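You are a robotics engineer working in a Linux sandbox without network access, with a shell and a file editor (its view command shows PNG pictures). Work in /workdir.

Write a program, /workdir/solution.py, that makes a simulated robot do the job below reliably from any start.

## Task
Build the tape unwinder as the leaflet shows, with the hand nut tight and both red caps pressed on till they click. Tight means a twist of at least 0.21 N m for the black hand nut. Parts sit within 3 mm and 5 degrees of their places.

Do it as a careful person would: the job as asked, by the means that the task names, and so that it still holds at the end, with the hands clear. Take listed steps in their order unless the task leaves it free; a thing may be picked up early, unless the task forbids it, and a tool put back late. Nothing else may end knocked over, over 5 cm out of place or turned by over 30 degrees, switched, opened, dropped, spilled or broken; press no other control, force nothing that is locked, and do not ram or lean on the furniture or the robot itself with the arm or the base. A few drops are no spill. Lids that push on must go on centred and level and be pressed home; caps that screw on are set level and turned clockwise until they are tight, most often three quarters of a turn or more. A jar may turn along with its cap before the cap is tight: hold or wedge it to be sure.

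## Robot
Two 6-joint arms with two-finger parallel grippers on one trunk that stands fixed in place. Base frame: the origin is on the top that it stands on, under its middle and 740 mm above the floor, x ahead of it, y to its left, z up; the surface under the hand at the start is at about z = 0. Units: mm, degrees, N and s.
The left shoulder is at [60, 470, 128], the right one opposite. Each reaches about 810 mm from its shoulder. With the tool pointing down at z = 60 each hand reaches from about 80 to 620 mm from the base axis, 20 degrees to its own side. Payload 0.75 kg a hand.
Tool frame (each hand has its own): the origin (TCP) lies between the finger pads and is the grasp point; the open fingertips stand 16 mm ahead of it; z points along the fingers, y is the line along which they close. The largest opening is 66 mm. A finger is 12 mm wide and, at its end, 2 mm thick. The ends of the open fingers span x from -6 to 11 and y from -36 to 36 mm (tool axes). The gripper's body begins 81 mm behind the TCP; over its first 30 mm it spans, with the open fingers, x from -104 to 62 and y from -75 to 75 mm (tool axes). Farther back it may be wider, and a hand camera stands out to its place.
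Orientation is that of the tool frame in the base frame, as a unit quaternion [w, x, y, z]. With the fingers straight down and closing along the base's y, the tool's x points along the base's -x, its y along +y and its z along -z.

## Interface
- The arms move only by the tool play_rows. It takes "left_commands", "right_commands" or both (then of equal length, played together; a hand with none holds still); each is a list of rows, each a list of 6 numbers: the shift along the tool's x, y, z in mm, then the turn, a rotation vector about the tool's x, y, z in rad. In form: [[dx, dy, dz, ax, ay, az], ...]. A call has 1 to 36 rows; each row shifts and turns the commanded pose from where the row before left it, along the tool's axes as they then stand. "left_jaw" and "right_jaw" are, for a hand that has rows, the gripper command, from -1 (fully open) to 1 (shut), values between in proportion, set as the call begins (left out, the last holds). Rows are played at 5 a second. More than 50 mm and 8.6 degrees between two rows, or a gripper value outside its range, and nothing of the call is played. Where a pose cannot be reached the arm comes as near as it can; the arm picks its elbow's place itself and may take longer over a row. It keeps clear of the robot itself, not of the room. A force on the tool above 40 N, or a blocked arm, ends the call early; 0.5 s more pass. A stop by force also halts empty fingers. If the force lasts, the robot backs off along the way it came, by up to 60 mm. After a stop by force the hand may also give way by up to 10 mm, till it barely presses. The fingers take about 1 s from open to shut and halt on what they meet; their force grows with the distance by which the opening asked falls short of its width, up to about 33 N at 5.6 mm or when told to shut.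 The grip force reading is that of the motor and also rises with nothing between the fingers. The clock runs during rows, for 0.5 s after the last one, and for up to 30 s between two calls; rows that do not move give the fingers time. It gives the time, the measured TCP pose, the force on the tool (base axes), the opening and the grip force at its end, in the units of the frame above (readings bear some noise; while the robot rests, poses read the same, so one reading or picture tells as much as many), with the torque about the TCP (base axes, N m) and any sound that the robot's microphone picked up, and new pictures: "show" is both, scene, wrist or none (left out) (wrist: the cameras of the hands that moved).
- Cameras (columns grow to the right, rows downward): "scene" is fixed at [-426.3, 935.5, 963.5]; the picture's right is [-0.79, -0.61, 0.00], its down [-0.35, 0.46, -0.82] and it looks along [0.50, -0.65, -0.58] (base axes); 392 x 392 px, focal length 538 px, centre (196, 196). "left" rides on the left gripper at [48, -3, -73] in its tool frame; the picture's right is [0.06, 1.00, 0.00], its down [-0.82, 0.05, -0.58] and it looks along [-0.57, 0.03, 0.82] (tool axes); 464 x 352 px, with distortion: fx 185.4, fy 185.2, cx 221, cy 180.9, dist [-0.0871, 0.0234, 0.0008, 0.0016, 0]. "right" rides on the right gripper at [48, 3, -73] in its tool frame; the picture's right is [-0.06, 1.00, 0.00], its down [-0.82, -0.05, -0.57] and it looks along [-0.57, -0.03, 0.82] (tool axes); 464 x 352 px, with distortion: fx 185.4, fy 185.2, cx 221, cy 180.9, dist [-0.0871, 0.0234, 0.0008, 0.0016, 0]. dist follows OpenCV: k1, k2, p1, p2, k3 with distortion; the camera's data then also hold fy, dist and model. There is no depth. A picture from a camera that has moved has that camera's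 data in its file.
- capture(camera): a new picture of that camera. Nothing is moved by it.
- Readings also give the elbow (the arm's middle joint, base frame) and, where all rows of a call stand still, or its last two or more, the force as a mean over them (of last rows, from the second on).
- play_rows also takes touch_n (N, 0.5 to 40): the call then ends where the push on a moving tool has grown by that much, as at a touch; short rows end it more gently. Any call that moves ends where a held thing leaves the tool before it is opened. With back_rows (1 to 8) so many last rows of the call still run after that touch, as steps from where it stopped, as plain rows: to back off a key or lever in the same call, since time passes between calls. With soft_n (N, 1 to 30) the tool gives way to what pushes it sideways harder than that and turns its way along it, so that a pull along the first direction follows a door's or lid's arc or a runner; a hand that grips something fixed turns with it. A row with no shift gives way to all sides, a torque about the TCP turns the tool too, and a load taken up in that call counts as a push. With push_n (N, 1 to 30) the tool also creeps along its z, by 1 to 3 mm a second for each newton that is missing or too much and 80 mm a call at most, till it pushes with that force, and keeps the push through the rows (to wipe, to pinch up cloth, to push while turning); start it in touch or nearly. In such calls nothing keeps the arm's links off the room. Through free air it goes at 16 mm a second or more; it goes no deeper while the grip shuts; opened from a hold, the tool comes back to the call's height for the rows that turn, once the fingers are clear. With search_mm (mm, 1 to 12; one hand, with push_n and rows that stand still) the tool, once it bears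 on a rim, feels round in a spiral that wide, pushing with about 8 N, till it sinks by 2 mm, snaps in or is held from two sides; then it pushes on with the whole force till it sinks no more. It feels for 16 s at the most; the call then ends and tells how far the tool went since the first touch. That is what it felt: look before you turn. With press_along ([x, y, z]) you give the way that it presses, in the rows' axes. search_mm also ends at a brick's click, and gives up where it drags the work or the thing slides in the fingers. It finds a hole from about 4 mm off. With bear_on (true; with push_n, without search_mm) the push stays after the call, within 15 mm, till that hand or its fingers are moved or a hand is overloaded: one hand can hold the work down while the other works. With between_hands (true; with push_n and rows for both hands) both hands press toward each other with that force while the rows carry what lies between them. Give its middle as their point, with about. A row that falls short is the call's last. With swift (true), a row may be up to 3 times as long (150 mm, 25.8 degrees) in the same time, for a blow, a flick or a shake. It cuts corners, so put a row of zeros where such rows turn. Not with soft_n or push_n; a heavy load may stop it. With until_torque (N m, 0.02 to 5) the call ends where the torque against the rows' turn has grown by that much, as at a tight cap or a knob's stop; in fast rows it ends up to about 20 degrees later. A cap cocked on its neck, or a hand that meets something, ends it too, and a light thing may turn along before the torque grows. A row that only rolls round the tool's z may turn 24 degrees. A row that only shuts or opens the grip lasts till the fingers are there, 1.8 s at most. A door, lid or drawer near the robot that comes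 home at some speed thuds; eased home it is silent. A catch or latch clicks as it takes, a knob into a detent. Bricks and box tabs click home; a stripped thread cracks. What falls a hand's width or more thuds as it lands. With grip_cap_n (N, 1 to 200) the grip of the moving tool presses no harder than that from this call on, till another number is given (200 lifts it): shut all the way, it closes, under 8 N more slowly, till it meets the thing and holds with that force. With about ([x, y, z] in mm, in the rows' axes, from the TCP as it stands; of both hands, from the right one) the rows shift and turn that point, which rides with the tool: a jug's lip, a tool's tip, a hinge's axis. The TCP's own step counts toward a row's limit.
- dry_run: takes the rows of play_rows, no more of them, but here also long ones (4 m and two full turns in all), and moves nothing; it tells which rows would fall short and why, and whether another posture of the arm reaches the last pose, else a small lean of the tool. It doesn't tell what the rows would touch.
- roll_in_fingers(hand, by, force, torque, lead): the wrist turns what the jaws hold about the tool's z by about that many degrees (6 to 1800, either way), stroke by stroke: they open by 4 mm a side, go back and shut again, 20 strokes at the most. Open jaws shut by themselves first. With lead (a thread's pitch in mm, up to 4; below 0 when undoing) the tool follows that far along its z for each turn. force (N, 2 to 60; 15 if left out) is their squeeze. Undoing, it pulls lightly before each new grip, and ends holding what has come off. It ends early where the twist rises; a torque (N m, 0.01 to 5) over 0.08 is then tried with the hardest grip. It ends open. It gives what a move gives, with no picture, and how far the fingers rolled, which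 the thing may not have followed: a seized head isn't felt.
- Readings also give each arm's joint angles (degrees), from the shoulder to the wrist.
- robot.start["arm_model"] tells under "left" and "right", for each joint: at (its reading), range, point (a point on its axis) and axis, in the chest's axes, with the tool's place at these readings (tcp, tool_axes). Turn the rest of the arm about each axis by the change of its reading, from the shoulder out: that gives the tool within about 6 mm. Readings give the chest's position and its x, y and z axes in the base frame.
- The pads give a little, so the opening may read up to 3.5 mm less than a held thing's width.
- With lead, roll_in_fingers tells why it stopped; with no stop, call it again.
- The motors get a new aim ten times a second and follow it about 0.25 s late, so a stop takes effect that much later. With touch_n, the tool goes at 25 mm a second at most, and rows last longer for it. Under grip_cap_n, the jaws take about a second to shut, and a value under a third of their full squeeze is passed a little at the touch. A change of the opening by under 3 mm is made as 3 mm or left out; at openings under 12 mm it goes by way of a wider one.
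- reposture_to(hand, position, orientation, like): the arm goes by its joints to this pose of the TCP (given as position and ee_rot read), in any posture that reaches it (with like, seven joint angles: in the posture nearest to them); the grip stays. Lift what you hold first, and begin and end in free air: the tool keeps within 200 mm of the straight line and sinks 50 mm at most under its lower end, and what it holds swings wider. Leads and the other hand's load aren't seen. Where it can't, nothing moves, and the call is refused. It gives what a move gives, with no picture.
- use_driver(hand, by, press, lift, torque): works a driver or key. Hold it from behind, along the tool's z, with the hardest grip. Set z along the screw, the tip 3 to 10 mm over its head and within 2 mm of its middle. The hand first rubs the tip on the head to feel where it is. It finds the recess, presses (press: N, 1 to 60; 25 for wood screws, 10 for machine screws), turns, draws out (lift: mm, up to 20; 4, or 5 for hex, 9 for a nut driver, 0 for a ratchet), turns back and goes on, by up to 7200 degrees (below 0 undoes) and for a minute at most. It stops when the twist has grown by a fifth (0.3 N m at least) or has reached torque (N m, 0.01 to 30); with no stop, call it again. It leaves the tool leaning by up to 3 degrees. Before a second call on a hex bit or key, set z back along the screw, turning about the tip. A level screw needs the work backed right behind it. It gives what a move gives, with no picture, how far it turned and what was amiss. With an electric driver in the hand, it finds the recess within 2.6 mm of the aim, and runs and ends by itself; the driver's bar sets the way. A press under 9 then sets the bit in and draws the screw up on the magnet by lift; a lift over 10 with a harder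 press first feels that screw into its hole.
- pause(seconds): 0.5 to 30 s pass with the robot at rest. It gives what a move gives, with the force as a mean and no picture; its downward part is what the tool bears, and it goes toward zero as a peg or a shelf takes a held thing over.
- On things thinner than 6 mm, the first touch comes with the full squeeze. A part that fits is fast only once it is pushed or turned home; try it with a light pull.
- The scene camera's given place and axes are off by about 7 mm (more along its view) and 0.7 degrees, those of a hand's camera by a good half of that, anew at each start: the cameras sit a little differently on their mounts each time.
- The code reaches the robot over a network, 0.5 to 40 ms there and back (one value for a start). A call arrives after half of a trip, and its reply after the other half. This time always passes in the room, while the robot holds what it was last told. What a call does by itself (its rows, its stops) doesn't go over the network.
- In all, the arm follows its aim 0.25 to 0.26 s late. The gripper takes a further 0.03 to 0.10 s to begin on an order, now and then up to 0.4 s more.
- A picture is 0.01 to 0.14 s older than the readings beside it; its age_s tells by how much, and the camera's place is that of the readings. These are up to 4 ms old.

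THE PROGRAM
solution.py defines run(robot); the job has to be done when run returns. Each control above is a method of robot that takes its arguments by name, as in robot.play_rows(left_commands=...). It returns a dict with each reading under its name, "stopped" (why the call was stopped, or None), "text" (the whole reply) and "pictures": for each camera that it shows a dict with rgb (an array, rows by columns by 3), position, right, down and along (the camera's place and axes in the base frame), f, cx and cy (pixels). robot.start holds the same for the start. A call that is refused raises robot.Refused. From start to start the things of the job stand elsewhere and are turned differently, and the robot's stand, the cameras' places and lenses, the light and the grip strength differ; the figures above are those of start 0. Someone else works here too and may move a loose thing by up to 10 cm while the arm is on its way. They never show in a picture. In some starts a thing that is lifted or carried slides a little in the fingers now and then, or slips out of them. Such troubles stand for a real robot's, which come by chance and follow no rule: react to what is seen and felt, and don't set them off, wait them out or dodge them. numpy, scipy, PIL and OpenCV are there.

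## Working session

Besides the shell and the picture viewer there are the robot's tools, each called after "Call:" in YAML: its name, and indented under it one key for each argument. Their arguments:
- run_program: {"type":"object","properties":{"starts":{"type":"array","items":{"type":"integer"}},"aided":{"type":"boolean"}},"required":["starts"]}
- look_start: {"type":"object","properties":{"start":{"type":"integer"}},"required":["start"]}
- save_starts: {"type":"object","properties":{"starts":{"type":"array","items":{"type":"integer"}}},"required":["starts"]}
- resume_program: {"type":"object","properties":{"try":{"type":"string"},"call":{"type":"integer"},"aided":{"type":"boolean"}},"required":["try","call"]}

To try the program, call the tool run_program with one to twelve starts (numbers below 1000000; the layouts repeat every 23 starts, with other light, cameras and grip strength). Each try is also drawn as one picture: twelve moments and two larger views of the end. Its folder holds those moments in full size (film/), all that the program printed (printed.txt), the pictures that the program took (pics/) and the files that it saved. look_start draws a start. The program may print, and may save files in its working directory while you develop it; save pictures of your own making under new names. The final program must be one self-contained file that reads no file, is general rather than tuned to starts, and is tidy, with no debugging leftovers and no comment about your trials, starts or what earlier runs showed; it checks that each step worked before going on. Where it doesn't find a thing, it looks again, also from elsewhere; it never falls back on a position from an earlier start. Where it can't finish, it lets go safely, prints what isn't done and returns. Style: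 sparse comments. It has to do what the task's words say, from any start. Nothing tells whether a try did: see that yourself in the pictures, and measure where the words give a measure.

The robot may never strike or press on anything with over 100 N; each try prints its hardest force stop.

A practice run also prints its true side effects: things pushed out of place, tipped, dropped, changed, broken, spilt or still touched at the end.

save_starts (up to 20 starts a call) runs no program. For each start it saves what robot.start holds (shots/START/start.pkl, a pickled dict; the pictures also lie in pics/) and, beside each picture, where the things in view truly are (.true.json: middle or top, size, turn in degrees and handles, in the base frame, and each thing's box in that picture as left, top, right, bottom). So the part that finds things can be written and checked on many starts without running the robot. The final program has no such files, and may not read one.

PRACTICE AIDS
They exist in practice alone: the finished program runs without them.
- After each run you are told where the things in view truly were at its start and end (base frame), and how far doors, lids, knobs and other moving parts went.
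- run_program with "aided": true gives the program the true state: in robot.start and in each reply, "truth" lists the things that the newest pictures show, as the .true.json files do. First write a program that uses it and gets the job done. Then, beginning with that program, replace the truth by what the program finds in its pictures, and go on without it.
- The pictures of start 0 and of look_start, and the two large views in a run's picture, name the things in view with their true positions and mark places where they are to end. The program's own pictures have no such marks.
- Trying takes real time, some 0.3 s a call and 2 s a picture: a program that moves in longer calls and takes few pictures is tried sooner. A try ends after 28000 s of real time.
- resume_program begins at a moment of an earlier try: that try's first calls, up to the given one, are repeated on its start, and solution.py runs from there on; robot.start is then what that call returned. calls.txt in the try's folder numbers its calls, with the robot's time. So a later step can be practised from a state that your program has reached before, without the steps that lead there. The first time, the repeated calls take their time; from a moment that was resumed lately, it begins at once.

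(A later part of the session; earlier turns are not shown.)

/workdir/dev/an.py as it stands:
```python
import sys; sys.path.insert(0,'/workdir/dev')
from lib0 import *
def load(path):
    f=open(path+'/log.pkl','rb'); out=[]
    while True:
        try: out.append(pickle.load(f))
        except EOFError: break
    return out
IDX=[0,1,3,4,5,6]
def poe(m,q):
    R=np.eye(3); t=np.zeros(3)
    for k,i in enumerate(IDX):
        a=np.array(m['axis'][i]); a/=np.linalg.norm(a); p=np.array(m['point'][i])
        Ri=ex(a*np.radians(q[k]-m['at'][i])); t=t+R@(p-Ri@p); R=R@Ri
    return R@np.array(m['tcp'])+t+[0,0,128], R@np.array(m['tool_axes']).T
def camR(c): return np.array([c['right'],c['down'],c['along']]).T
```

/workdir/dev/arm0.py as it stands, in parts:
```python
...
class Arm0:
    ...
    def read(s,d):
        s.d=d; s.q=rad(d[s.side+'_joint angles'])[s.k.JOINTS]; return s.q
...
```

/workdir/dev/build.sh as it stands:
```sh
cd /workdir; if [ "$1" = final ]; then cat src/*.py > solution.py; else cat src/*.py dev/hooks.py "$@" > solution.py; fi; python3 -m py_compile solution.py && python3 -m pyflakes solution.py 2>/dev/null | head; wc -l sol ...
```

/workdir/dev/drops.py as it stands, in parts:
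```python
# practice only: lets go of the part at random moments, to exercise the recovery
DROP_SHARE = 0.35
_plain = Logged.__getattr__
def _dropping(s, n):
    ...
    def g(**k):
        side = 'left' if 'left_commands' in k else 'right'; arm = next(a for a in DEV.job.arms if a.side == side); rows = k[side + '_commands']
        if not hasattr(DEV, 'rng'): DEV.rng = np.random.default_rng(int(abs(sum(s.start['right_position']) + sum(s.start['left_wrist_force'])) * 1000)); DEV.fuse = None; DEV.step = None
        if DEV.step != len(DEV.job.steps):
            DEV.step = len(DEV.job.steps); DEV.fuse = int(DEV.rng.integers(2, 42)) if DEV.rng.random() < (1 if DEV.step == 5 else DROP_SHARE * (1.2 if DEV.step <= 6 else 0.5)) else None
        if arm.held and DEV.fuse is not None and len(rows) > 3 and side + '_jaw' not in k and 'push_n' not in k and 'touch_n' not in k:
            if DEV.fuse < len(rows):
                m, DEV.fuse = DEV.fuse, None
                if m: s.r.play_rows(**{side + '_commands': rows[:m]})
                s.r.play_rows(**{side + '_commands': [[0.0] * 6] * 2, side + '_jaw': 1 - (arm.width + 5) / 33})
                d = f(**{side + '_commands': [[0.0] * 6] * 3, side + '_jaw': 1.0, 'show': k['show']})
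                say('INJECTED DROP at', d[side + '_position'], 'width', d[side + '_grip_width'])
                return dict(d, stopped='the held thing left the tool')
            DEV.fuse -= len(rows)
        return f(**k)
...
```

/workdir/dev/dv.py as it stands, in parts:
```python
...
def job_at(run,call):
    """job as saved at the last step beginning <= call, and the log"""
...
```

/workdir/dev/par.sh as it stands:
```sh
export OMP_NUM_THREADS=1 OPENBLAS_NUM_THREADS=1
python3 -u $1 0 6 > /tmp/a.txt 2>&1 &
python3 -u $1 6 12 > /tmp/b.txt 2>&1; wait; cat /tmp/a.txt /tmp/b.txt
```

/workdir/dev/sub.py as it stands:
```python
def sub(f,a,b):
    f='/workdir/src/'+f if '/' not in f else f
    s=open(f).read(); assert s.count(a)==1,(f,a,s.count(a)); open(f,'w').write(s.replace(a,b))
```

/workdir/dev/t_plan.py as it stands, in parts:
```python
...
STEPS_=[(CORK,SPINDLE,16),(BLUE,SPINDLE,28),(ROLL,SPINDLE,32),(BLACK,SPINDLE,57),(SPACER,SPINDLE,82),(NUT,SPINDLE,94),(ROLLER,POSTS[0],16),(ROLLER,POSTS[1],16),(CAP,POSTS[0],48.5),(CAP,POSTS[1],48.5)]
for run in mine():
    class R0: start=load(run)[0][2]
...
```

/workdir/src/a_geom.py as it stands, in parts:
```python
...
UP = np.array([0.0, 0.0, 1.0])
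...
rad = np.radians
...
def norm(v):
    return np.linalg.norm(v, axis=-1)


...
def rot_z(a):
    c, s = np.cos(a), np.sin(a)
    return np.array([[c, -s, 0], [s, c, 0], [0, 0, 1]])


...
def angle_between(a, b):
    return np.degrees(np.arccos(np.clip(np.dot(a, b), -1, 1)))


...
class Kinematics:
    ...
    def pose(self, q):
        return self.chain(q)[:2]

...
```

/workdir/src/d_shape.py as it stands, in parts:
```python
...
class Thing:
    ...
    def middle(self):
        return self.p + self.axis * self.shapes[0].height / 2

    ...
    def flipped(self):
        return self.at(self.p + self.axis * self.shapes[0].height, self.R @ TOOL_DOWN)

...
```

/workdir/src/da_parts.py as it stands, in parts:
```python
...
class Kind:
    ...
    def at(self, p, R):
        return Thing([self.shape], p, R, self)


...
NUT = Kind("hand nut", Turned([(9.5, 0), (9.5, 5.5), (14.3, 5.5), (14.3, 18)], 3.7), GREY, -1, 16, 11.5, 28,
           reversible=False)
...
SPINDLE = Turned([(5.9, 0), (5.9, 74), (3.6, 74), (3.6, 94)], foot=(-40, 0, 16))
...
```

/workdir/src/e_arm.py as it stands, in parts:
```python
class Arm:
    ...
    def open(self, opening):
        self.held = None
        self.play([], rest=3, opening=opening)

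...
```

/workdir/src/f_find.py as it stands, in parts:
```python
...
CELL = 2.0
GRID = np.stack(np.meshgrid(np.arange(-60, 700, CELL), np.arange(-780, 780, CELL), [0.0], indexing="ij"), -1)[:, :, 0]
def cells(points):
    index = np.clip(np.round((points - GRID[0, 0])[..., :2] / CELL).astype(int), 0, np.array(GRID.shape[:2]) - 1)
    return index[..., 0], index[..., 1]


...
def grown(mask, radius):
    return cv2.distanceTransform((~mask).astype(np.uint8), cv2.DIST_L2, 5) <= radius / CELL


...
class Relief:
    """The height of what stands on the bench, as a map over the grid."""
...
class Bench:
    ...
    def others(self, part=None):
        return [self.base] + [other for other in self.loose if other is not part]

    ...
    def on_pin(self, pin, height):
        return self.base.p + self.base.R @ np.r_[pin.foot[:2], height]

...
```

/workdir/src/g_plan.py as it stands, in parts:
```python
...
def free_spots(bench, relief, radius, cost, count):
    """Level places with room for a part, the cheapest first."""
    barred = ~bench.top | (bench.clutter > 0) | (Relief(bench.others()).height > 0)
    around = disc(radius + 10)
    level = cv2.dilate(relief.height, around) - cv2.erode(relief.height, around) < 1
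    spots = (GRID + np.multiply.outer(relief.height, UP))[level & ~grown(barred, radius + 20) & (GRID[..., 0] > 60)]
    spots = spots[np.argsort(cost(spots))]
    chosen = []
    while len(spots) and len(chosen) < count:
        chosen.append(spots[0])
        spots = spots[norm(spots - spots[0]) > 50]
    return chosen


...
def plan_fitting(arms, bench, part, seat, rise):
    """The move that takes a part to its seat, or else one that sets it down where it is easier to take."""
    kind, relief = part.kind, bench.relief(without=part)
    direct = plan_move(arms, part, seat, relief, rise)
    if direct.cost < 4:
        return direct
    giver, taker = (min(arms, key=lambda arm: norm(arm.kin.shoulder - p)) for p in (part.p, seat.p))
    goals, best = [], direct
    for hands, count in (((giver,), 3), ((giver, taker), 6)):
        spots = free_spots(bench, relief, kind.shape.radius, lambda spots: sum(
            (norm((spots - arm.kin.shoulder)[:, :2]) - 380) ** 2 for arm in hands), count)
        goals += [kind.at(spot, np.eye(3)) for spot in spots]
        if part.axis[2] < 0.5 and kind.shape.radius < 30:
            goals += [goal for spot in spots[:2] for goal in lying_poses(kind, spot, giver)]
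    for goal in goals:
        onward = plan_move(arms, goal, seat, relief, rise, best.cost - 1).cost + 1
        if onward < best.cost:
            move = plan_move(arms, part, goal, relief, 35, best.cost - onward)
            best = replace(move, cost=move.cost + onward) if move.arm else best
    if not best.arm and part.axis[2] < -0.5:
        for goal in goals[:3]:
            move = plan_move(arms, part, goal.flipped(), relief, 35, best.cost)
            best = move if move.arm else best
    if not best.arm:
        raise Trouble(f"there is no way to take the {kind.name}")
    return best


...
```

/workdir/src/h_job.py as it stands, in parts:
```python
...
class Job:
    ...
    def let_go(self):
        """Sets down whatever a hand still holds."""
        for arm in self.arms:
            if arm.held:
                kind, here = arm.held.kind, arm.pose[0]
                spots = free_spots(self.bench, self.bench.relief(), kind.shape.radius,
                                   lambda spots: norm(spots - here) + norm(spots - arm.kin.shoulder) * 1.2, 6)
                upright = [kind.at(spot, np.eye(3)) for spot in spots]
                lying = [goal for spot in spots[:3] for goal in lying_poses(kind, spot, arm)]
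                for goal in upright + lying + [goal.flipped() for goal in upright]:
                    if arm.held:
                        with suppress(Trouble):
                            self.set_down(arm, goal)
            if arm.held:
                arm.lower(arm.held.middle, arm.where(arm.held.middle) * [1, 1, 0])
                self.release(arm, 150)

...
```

```bash
for i in $(seq 57); do pgrep -f t_find.py >/dev/null || break; sleep 10; done; cat /tmp/a.txt /tmp/b.txt | sed 's/boards \[[^]]*\]//' | cut -c1-230
```

```text
08_start30 base [1.39 1.26] 0.4 0.64  y [-602.  662.] t 8 44
    cork 0.87 f0.00 | blue 0.83 f0.00 | film 0.74[8/8] f0.00 | black 0.71 f0.00 | spacer 0.65 f0.00 | nut 0.75 f0.00 | roller 0.67 0.35[88/90] f0.09 | cap 0.52 0.71 f0.00
08_start35 base [-0.53  2.3 ] 0.7 0.6  y [-552.  710.] t 8 53
    cork 0.72 f0.00 | blue 0.85[8/8] f0.00 | film 0.68[7/7] f0.00 | black 0.70[12/11] f0.00 | spacer 0.66 f0.00 | nut 0.74 f0.00 | roller 0.57 0.42[88/90] f0.22 | cap 0.66 0.40[76/90] f0.00
08_start45 base [-2.6  -1.66] -0.5 0.64  y [-606.  658.] t 8 22
    cork 0.88 f0.00 | blue 0.85 f0.00 | film 0.71[6/6] f0.00 | black 0.61 f0.00 | spacer 0.73 f0.00 | nut 0.50[50/49] f0.00 | roller 0.66 0.70 f0.00 | cap 0.69 0.63 f0.00
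08_start32 base [ 2.2  -3.41] -0.0 0.66  y [-604.  656.] t 7 38
    cork 0.79 f0.00 | blue 0.80 f0.00 | film 0.73 f0.00 | black 0.75 f0.00 | spacer 0.70 f0.00 | nut 0.76 f0.00 | roller 0.40[89/90] 0.64 f0.11 | cap 0.67 0.75 f0.00
08_start26 base [ 1.54 -0.32] 0.5 0.63  y [-604.  660.] t 9 21
    cork 0.81 f0.00 | blue 0.90 f0.00 | film 0.72 f0.00 | black 0.67 f0.00 | spacer 0.59[23/26] f0.00 | nut 0.68 f0.00 | roller 0.67 0.65 f0.00 | cap 0.66 0.64 f0.00
08_start37 base [1.46 0.36] 0.1 0.62  y [-556.  706.] t 8 25
    cork 0.86[11/12] f0.00 | blue 0.80 f0.00 | film 0.65 f0.00 | black 0.55 f0.00 | spacer 0.71 f0.00 | nut 0.64 f0.00 | roller 0.64 0.64 f0.00 | cap 0.60 0.61 f0.00
08_start39 base [2.98 2.55] 0.8 0.62  y [-696.  568.] t 9 55
    cork 0.87 f0.00 | blue 0.77 f0.00 | film 0.61[6/7] f0.00 | black 0.37[9/13] f0.19 | spacer 0.44 f0.25 | nut 0.72 f0.00 | roller 0.60 0.66 f0.00 | cap 0.57 0.62 f0.00
08_start29 base [-1.4  -0.89] -0.1 0.59  y [-602.  658.] t 9 26
    cork 0.90 f0.00 | blue 0.79 f0.00 | film 0.68 f0.00 | black 0.57 f0.00 | spacer 0.58 f0.00 | nut 0.69 f0.00 | roller 0.60 0.63 f0.00 | cap 0.66 0.43[65/90] f0.00
08_start33 base [8.42 0.15] 0.4 0.6  y [-552.  710.] t 9 27
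    cork 0.80 f0.00 | blue 0.72 f0.00 | film 0.70 f0.00 | black 0.57 f0.00 | spacer 0.68 f0.00 | nut 0.71 f0.00 | roller 0.64 0.60 f0.00 | cap 0.55 0.53 f0.00
08_start44 base [0.03 2.8 ] 0.5 0.66  y [-696.  570.] t 8 49
    cork 0.96 f0.00 | blue 0.76 f0.00 | film 0.68 f0.00 | black 0.62 f0.00 | spacer 0.72 f0.00 | nut 0.69 f0.00 | roller 0.67 0.38[87/90] f0.11 | cap 0.64 0.55 f0.00
08_start47 base [ 0.01 -2.57] -0.3 0.63  y [-558.  710.] t 8 21
    cork 0.92 f0.00 | blue 0.74 f0.00 | film 0.64 f0.00 | black 0.73 f0.00 | spacer 0.66 f0.00 | nut 0.74 f0.00 | roller 0.65 0.63 f0.00 | cap 0.63 0.67 f0.00
08_start41 base [-1.35 -3.69] -0.6 0.64  y [-610.  658.] t 9 54
    cork 0.81 f0.00 | blue 0.91 f0.00 | film 0.79 f0.00 | black 0.74 f0.00 | spacer 0.73 f0.00 | nut 0.76 f0.00 | roller 0.69 0.45[89/90] f0.10 | cap 0.68 0.70 f0.00
16_start49 base [ 1.19 -0.45] 0.5 0.6  y [-604.  662.] t 9 38
    cork 0.74 f0.00 | blue 0.85 f0.00 | film 0.65 f0.00 | black 0.66 f0.00 | spacer 0.48[23/26] f0.21 | nut 0.66 f0.00 | roller 0.68 0.69 f0.00 | cap 0.69 0.66 f0.00
16_start53 base [2.07 1.11] 0.5 0.6  y [-602.  660.] t 10 44
    cork 0.87 f0.00 | blue 0.77 f0.00 | film 0.71[8/8] f0.00 | black 0.74 f0.00 | spacer 0.58 f0.00 | nut 0.73 f0.00 | roller 0.66 0.35[89/90] f0.09 | cap 0.55 0.68 f0.00
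16_start58 base [-0.89  2.76] 0.6 0.63  y [-552.  712.] t 8 55
    cork 0.85 f0.00 | blue 0.87[8/8] f0.00 | film 0.66[7/7] f0.00 | black 0.73[11/11] f0.00 | spacer 0.69 f0.00 | nut 0.74 f0.00 | roller 0.62 0.41[89/90] f0.19 | cap 0.49[99/90] 0.64 f0.00
16_start68 base [-2.77 -1.23] -0.5 0.67  y [-604.  658.] t 9 28
    cork 0.83 f0.00 | blue 0.89 f0.00 | film 0.67[6/6] f0.00 | black 0.63 f0.00 | spacer 0.71 f0.00 | nut 0.51[49/49] f0.00 | roller 0.68 0.66 f0.00 | cap 0.68 0.59 f0.00
18_start73 base [-7.86  2.15] 0.9 0.64  y [-698.  568.] t 8 46
    cork 0.78 f0.00 | blue 0.84 f0.00 | film 0.74(e12!)[5/6] f0.00 | black 0.64 f0.00 | spacer 0.34[16/31] f0.31 | nut 0.75 f0.00 | roller 0.69 0.68 f0.00 | cap 0.64 0.49 f0.00
18_start75 base [-1.92 -1.4 ] -0.1 0.63  y [-604.  658.] t 11 18
    cork 0.92 f0.00 | blue 0.80 f0.00 | film 0.68 f0.00 | black 0.68 f0.00 | spacer 0.63 f0.00 | nut 0.73 f0.00 | roller 0.67 0.68 f0.00 | cap 0.68 0.43[69/90] f0.00
18_start78 base [ 2.4  -2.92] -0.1 0.61  y [-606.  662.] t 9 54
    cork 0.74 f0.00 | blue 0.79 f0.00 | film 0.64 f0.00 | black 0.69 f0.00 | spacer 0.67 f0.00 | nut 0.73 f0.00 | roller 0.40[81/90] 0.56 f0.11 | cap 0.58 0.62 f0.00
18_start79 base [8.08 0.13] 0.5 0.67  y [-554.  708.] t 8 20
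    cork 0.69 f0.00 | blue 0.79 f0.00 | film 0.76 f0.00 | black 0.61 f0.00 | spacer 0.73 f0.00 | nut 0.74 f0.00 | roller 0.72 0.74 f0.00 | cap 0.64 0.64 f0.00
18_start81 base [-0.42  3.6 ] 0.7 0.62  y [-552.  712.] t 8 59
    cork 0.81 f0.00 | blue 0.83[8/8] f0.00 | film 0.64[7/7] f0.00 | black 0.67[11/11] f0.00 | spacer 0.70 f0.00 | nut 0.71 f0.00 | roller 0.63 0.44[90/90] f0.09 | cap 0.36[92/90] 0.60 f0.00
18_start83 base [2.14 1.24] 0.1 0.62  y [-556.  708.] t 9 25
    cork 0.88[12/12] f0.00 | blue 0.82 f0.00 | film 0.63 f0.00 | black 0.57 f0.00 | spacer 0.68 f0.00 | nut 0.69 f0.00 | roller 0.61 0.61 f0.00 | cap 0.66 0.62 f0.00
18_start84 base [-1.06  1.66] 0.4 0.61  y [-556.  708.] t 8 64
    cork 0.76 f0.00 | blue 0.84 f0.00 | film 0.70 f0.00 | black 0.48[8/8] f0.09 | spacer 0.70 f0.00 | nut 0.72 f0.00 | roller 0.57 0.35[90/90] f0.12 | cap 0.50 0.62 f0.00
18_start85 base [2.95 2.89] 0.9 0.66  y [-694.  570.] t 7 40
    cork 0.93 f0.00 | blue 0.78 f0.00 | film 0.69[6/7] f0.00 | black 0.37[9/13] f0.12 | spacer 0.56 f0.00 | nut 0.74 f0.00 | roller 0.67 0.65 f0.00 | cap 0.59 0.66 f0.00
18_start87 base [-1.61 -4.2 ] -0.6 0.62  y [-612.  656.] t 8 45
    cork 0.87 f0.00 | blue 0.82 f0.00 | film 0.75 f0.00 | black 0.74 f0.00 | spacer 0.70 f0.00 | nut 0.72 f0.00 | roller 0.71 0.50[90/90] f0.10 | cap 0.71 0.63 f0.00
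18_start89 base [ 0.83 -2.58] -0.0 0.64  y [-608.  658.] t 8 55
    cork 0.64 f0.00 | blue 0.79 f0.00 | film 0.65 f0.00 | black 0.64 f0.00 | spacer 0.72 f0.00 | nut 0.67 f0.00 | roller 0.66 0.42[89/90] f0.08 | cap 0.74 0.63 f0.00
18_start90 base [-0.2   3.12] 0.5 0.7  y [-696.  570.] t 8 57
    cork 0.95 f0.00 | blue 0.76 f0.00 | film 0.72 f0.00 | black 0.66 f0.00 | spacer 0.69 f0.00 | nut 0.67 f0.00 | roller 0.67 0.37[87/90] f0.16 | cap 0.59 0.67 f0.00
0_start112 base [ 0.59 -2.2 ] -0.1 0.63  y [-610.  660.] t 8 38
    cork 0.64 f0.00 | blue 0.80 f0.00 | film 0.77 f0.00 | black 0.72 f0.00 | spacer 0.73 f0.00 | nut 0.69 f0.00 | roller 0.71 0.43[89/90] f0.05 | cap 0.67 0.65 f0.00
0_start113 base [0.08 3.21] 0.5 0.67  y [-700.  574.] t 11 60
    cork 0.96 f0.00 | blue 0.82 f0.00 | film 0.67 f0.00 | black 0.71 f0.00 | spacer 0.72 f0.00 | nut 0.67 f0.00 | roller 0.67 0.38[86/90] f0.06 | cap 0.65 0.58 f0.00
0_start114 base [-2.85 -1.54] -0.4 0.66  y [-608.  662.] t 9 23
    cork 0.81 f0.00 | blue 0.88 f0.00 | film 0.72[6/6] f0.00 | black 0.60 f0.00 | spacer 0.72 f0.00 | nut 0.52[50/49] f0.00 | roller 0.65 0.70 f0.00 | cap 0.71 0.60 f0.00
0_start116 base [-0.31 -2.29] -0.4 0.65  y [-560.  714.] t 8 14
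    cork 0.78 f0.00 | blue 0.81 f0.00 | film 0.69 f0.00 | black 0.76 f0.00 | spacer 0.69 f0.00 | nut 0.77 f0.00 | roller 0.73 0.67 f0.00 | cap 0.72 0.73 f0.00
0_start117 base [1.31 0.3 ] 1.1 0.61  y [-606.  668.] t 8 22
    cork 0.78 f0.00 | blue 0.87 f0.00 | film 0.77[7/7] f0.00 | black 0.61[13/12] f0.00 | spacer 0.69 f0.00 | nut 0.66 f0.00 | roller 0.63 0.61 f0.00 | cap 0.55 0.57 f0.00
0_start118 base [ 1.67 -0.74] 0.5 0.61  y [-606.  662.] t 8 18
    cork 0.81 f0.00 | blue 0.84 f0.00 | film 0.68 f0.00 | black 0.60 f0.00 | spacer 0.51[21/26] f0.00 | nut 0.70 f0.00 | roller 0.72 0.68 f0.00 | cap 0.60 0.68 f0.00
0_start119 base [-8.15  2.03] 0.9 0.63  y [-700.  568.] t 8 45
    cork 0.71 f0.00 | blue 0.84 f0.00 | film 0.70(e13!)[6/6] f0.00 | black 0.52 f0.00 | spacer 0.38[32/31] f0.24 | nut 0.78 f0.00 | roller 0.63 0.62 f0.00 | cap 0.68 0.63 f0.00
0_start120 base [-4.9  -0.37] 0.2 0.66  y [-702.  566.] t 8 23
    cork 0.79 f0.00 | blue 0.77[7/7] f0.00 | film 0.74 f0.00 | black 0.68 f0.00 | spacer 0.73 f0.00 | nut 0.71 f0.00 | roller 0.68 0.68 f0.00 | cap 0.72 0.67 f0.00
0_start121 base [-2.07 -0.84] -0.1 0.64  y [-610.  662.] t 10 17
    cork 0.93 f0.00 | blue 0.86 f0.00 | film 0.67 f0.00 | black 0.69 f0.00 | spacer 0.64 f0.00 | nut 0.74 f0.00 | roller 0.66 0.69 f0.00 | cap 0.71 0.48[105/90] f0.00
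0_start122 base [1.29 1.47] 0.5 0.65  y [-606.  666.] t 10 53
    cork 0.88 f0.00 | blue 0.89 f0.00 | film 0.75[7/8] f0.00 | black 0.73 f0.00 | spacer 0.71 f0.00 | nut 0.76 f0.00 | roller 0.68 0.38[89/90] f0.06 | cap 0.60 0.69 f0.00
```

```bash
cd /workdir; sed -i 's/for run in mine():/for run in mine(RR[4:]+R20):/' dev/t_plan.py; timeout 500 bash dev/par.sh dev/t_plan.py | cut -c1-250 | awk '{print}' | grep -E "FAIL|NOVIEW|Error|Trace|>" | cut -c1-260; wc -l /tmp/a.txt /tmp/b.txt; grep -n "search.*\*0.[5-9]" runs/020_start12[01]/log.txt | grep -E "1[78][0-9]\.[0-9] " | cut -c1-20,100-300 | head -4
```

```text
start58 18s cork l0.0 | blue l0.6 | film l1.0 | black r2.9/p30/t19 | spacer l0.0 | nut l1.5/p15/t15 | roller r0.0 | roller r6.1/p40/t49 | cap r0.0 | cap r9.2/p90/t9>(436, -476, 9) r5.7/p52/t38
start81 17s cork l0.0 | blue l0.5 | film l0.6 | black r2.9/p30/t19 | spacer l0.0 | nut l1.6/p15/t15 | roller r0.0 | roller r6.2/p40/t50 | cap r0.0 | cap r9.5/p90>(436, -476, 9) r5.7/p52/t38
tart121 11s cork l0.0 | blue l0.0 | film l0.0 | black r1.6/p15/t15 | spacer l0.4 | nut r1.6/p15/t15 | roller r0.0 | roller r0.1 | cap r0.0 | cap r10.7/p90/t21>(356, -238, 16) r5.6/p40/t50
  17 /tmp/a.txt
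  16 /tmp/b.txt
  33 total
runs/020_start121/lo0.54 0.21 0.20 0.12 0.19 0.19 0.22 0.20 0.20 0.21 0.26 0.25 0.25 0.25 *0.55 0.54 [340.17  53.92  74.82] tilt 180.0 [([342.0, 55.0, 75.0], 180)]
runs/020_start121/lo8 0.50 0.16 0.14 0.14 0.24 0.23 0.18 0.20 0.21 0.24 0.27 0.23 0.23 0.25 0.20 0.50 [339.96  53.56  74.7 ] tilt 178.6 [([342.0, 55.0, 75.0], 180)]
```

```bash
cd /workdir; cat > /tmp/n2.py <<'E'
import sys; sys.argv=['','0']
exec(open('/workdir/dev/dv.py').read())
for run,call in (('020_start121',300),('020_start120',300)):
    j,L=job_at(run,call); b=j.bench; b.loose=[p for p in b.loose if p.kind is not NUT]
    st=j.steps[0]; seat=NUT.at(b.on_pin(SPINDLE,st.rest),np.eye(3))
    for a,r in ((0,41),(90,45),(180,50),(270,41)):
        part=NUT.at(b.on_pin(SPINDLE,66)+rot_z(rad(a))@[r,0,0],np.eye(3)).flipped(); b.loose.append(part); o=''; t0=time.time()
        for k in range(4):
            try: m=plan_fitting(j.arms,b,part,seat,st.top+10-st.rest)
            except Trouble as e: o+=' FAIL'; break
            o+=f" {m.arm.side[0]}{m.cost:.1f}/p{angle_between(m.hold.axis,-UP):.0f}/t{angle_between(m.pose[1][:,2],-UP):.0f}>{m.goal.middle.round()}{angle_between(m.goal.axis,UP):.0f}"
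            b.loose.remove(part)
            if m.goal is seat: break
            part=m.goal; b.loose.append(part)
        b.loose=[p for p in b.loose if p.kind is not NUT]
        print(run,a,r,o,round(time.time()-t0))
E
python3 /tmp/n2.py
```

```text
020_start121 0 41  l1.9/p180/t0>[424. 576.   9.]180 l1.8/p180/t0>[144. 100.   9.]180 l13.7/p135/t45>[424. 576.  14.]90 l5.8/p40/t50>[288.  70. 110.]0 10
020_start121 90 45  l1.8/p180/t0>[424. 576.   9.]180 l1.8/p180/t0>[144. 100.   9.]180 l13.7/p135/t45>[424. 576.  14.]90 l5.8/p40/t50>[288.  70. 110.]0 10
020_start121 180 50  l1.9/p180/t0>[424. 576.   9.]180 l1.8/p180/t0>[144. 100.   9.]180 l13.7/p135/t45>[424. 576.  14.]90 l5.8/p40/t50>[288.  70. 110.]0 11
020_start121 270 41  l1.8/p180/t0>[424. 576.   9.]180 l1.8/p180/t0>[144. 100.   9.]180 l13.7/p135/t45>[424. 576.  14.]90 l5.8/p40/t50>[288.  70. 110.]0 14
020_start120 0 41  r12.6/p135/t45>[ 432. -544.   14.]90 r4.9/p45/t45>[304. -27. 110.]0 4
020_start120 90 45  l12.6/p135/t45>[376. 260.  22.]90 l5.0/p45/t45>[304. -27. 110.]0 8
020_start120 180 50  r12.3/p135/t45>[ 432. -544.   14.]90 r4.9/p45/t45>[304. -27. 110.]0 5
020_start120 270 41  r12.5/p135/t45>[ 432. -544.   14.]90 r4.9/p45/t45>[304. -27. 110.]0 5
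```

```bash
cd /workdir; cat > /tmp/p.py <<'E'
exec(open('/workdir/dev/sub.py').read())
sub('g_plan.py','''    """Level places with room for a part, the cheapest first."""
    barred = ~bench.top | (bench.clutter > 0) | (Relief(bench.others()).height > 0)
''','''    """Level places with room for a part, the cheapest and roomiest first."""
    free = bench.top & (bench.clutter == 0) & (Relief(bench.others() + bench.columns).height == 0)
    room = CELL * cv2.distanceTransform(free.astype(np.uint8), cv2.DIST_L2, 5)
''')
sub('g_plan.py','''[level & ~grown(barred, radius + 20) & (GRID[..., 0] > 60)]
    spots = spots[np.argsort(cost(spots))]
''','''[level & (room > radius + 20) & (GRID[..., 0] > 60)]
    spots = spots[np.argsort(cost(spots) - np.minimum(room[cells(spots)], 120))]
''')
sub('g_plan.py','''        spots = free_spots(bench, relief, kind.shape.radius, lambda spots: sum(
            (norm((spots - arm.kin.shoulder)[:, :2]) - 380) ** 2 for arm in hands), count)
''','''        spots = free_spots(bench, relief, kind.shape.radius, lambda spots: norm(np.transpose(
            [norm((spots - arm.kin.shoulder)[:, :2]) - 380 for arm in hands])), count)
''')
sub('g_plan.py','for spot in spots[:2] for goal in lying_poses','for spot in spots[:3] for goal in lying_poses')
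E
python3 /tmp/p.py; python3 /tmp/n2.py;  timeout 500 bash dev/par.sh dev/t_plan.py | grep -E "FAIL|NOVIEW|Error|Trace|>" | cut -c1-260
```

```text
020_start121 0 41  l13.0/p135/t45>[402. 308.  22.]90 l5.6/p40/t50>[288.  70. 110.]0 9
020_start121 90 45  l13.1/p135/t45>[402. 308.  22.]90 l5.6/p40/t50>[288.  70. 110.]0 8
020_start121 180 50  l12.8/p135/t45>[402. 308.  22.]90 l5.6/p40/t50>[288.  70. 110.]0 8
020_start121 270 41  l13.0/p135/t45>[402. 308.  22.]90 l5.6/p40/t50>[288.  70. 110.]0 7
020_start120 0 41  r12.5/p135/t45>[ 428. -422.   22.]90 r4.9/p45/t45>[304. -27. 110.]0 8
020_start120 90 45  l12.6/p135/t45>[290. 168.  22.]90 l5.0/p45/t45>[304. -27. 110.]0 9
020_start120 180 50  r12.3/p135/t45>[ 428. -422.   22.]90 r4.9/p45/t45>[304. -27. 110.]0 9
020_start120 270 41  r12.5/p135/t45>[ 428. -422.   22.]90 r4.9/p45/t45>[304. -27. 110.]0 9
start58 20s cork l0.0 | blue l0.6 | film l1.0 | black r2.9/p30/t19 | spacer l0.0 | nut l1.5/p15/t15 | roller r0.0 | roller r6.1/p40/t49 | cap r0.0 | cap r9.2/p90/t9>(403, -317, 16) r5.6/p45/t45
start81 19s cork l0.0 | blue l0.5 | film l0.6 | black r2.9/p30/t19 | spacer l0.0 | nut l1.6/p15/t15 | roller r0.0 | roller r6.2/p40/t50 | cap r0.0 | cap r9.5/p90>(403, -317, 17) r5.6/p45/t45
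tart121 13s cork l0.0 | blue l0.0 | film l0.0 | black r1.6/p15/t15 | spacer l0.4 | nut r1.6/p15/t15 | roller r0.0 | roller r0.1 | cap r0.0 | cap r10.7/p90/t21>(356, -238, 16) r5.6/p40/t50
```

```bash
cd /workdir; sed -i 's/(1 if DEV.step == 5/(0.7 if DEV.step == 5/; s/DROP_SHARE = 0.35/DROP_SHARE = 0.25/' dev/drops.py; bash dev/build.sh dev/drops.py; pgrep -af "t_plan|t_find|t_close"
```

```text
1794 solution.py
```

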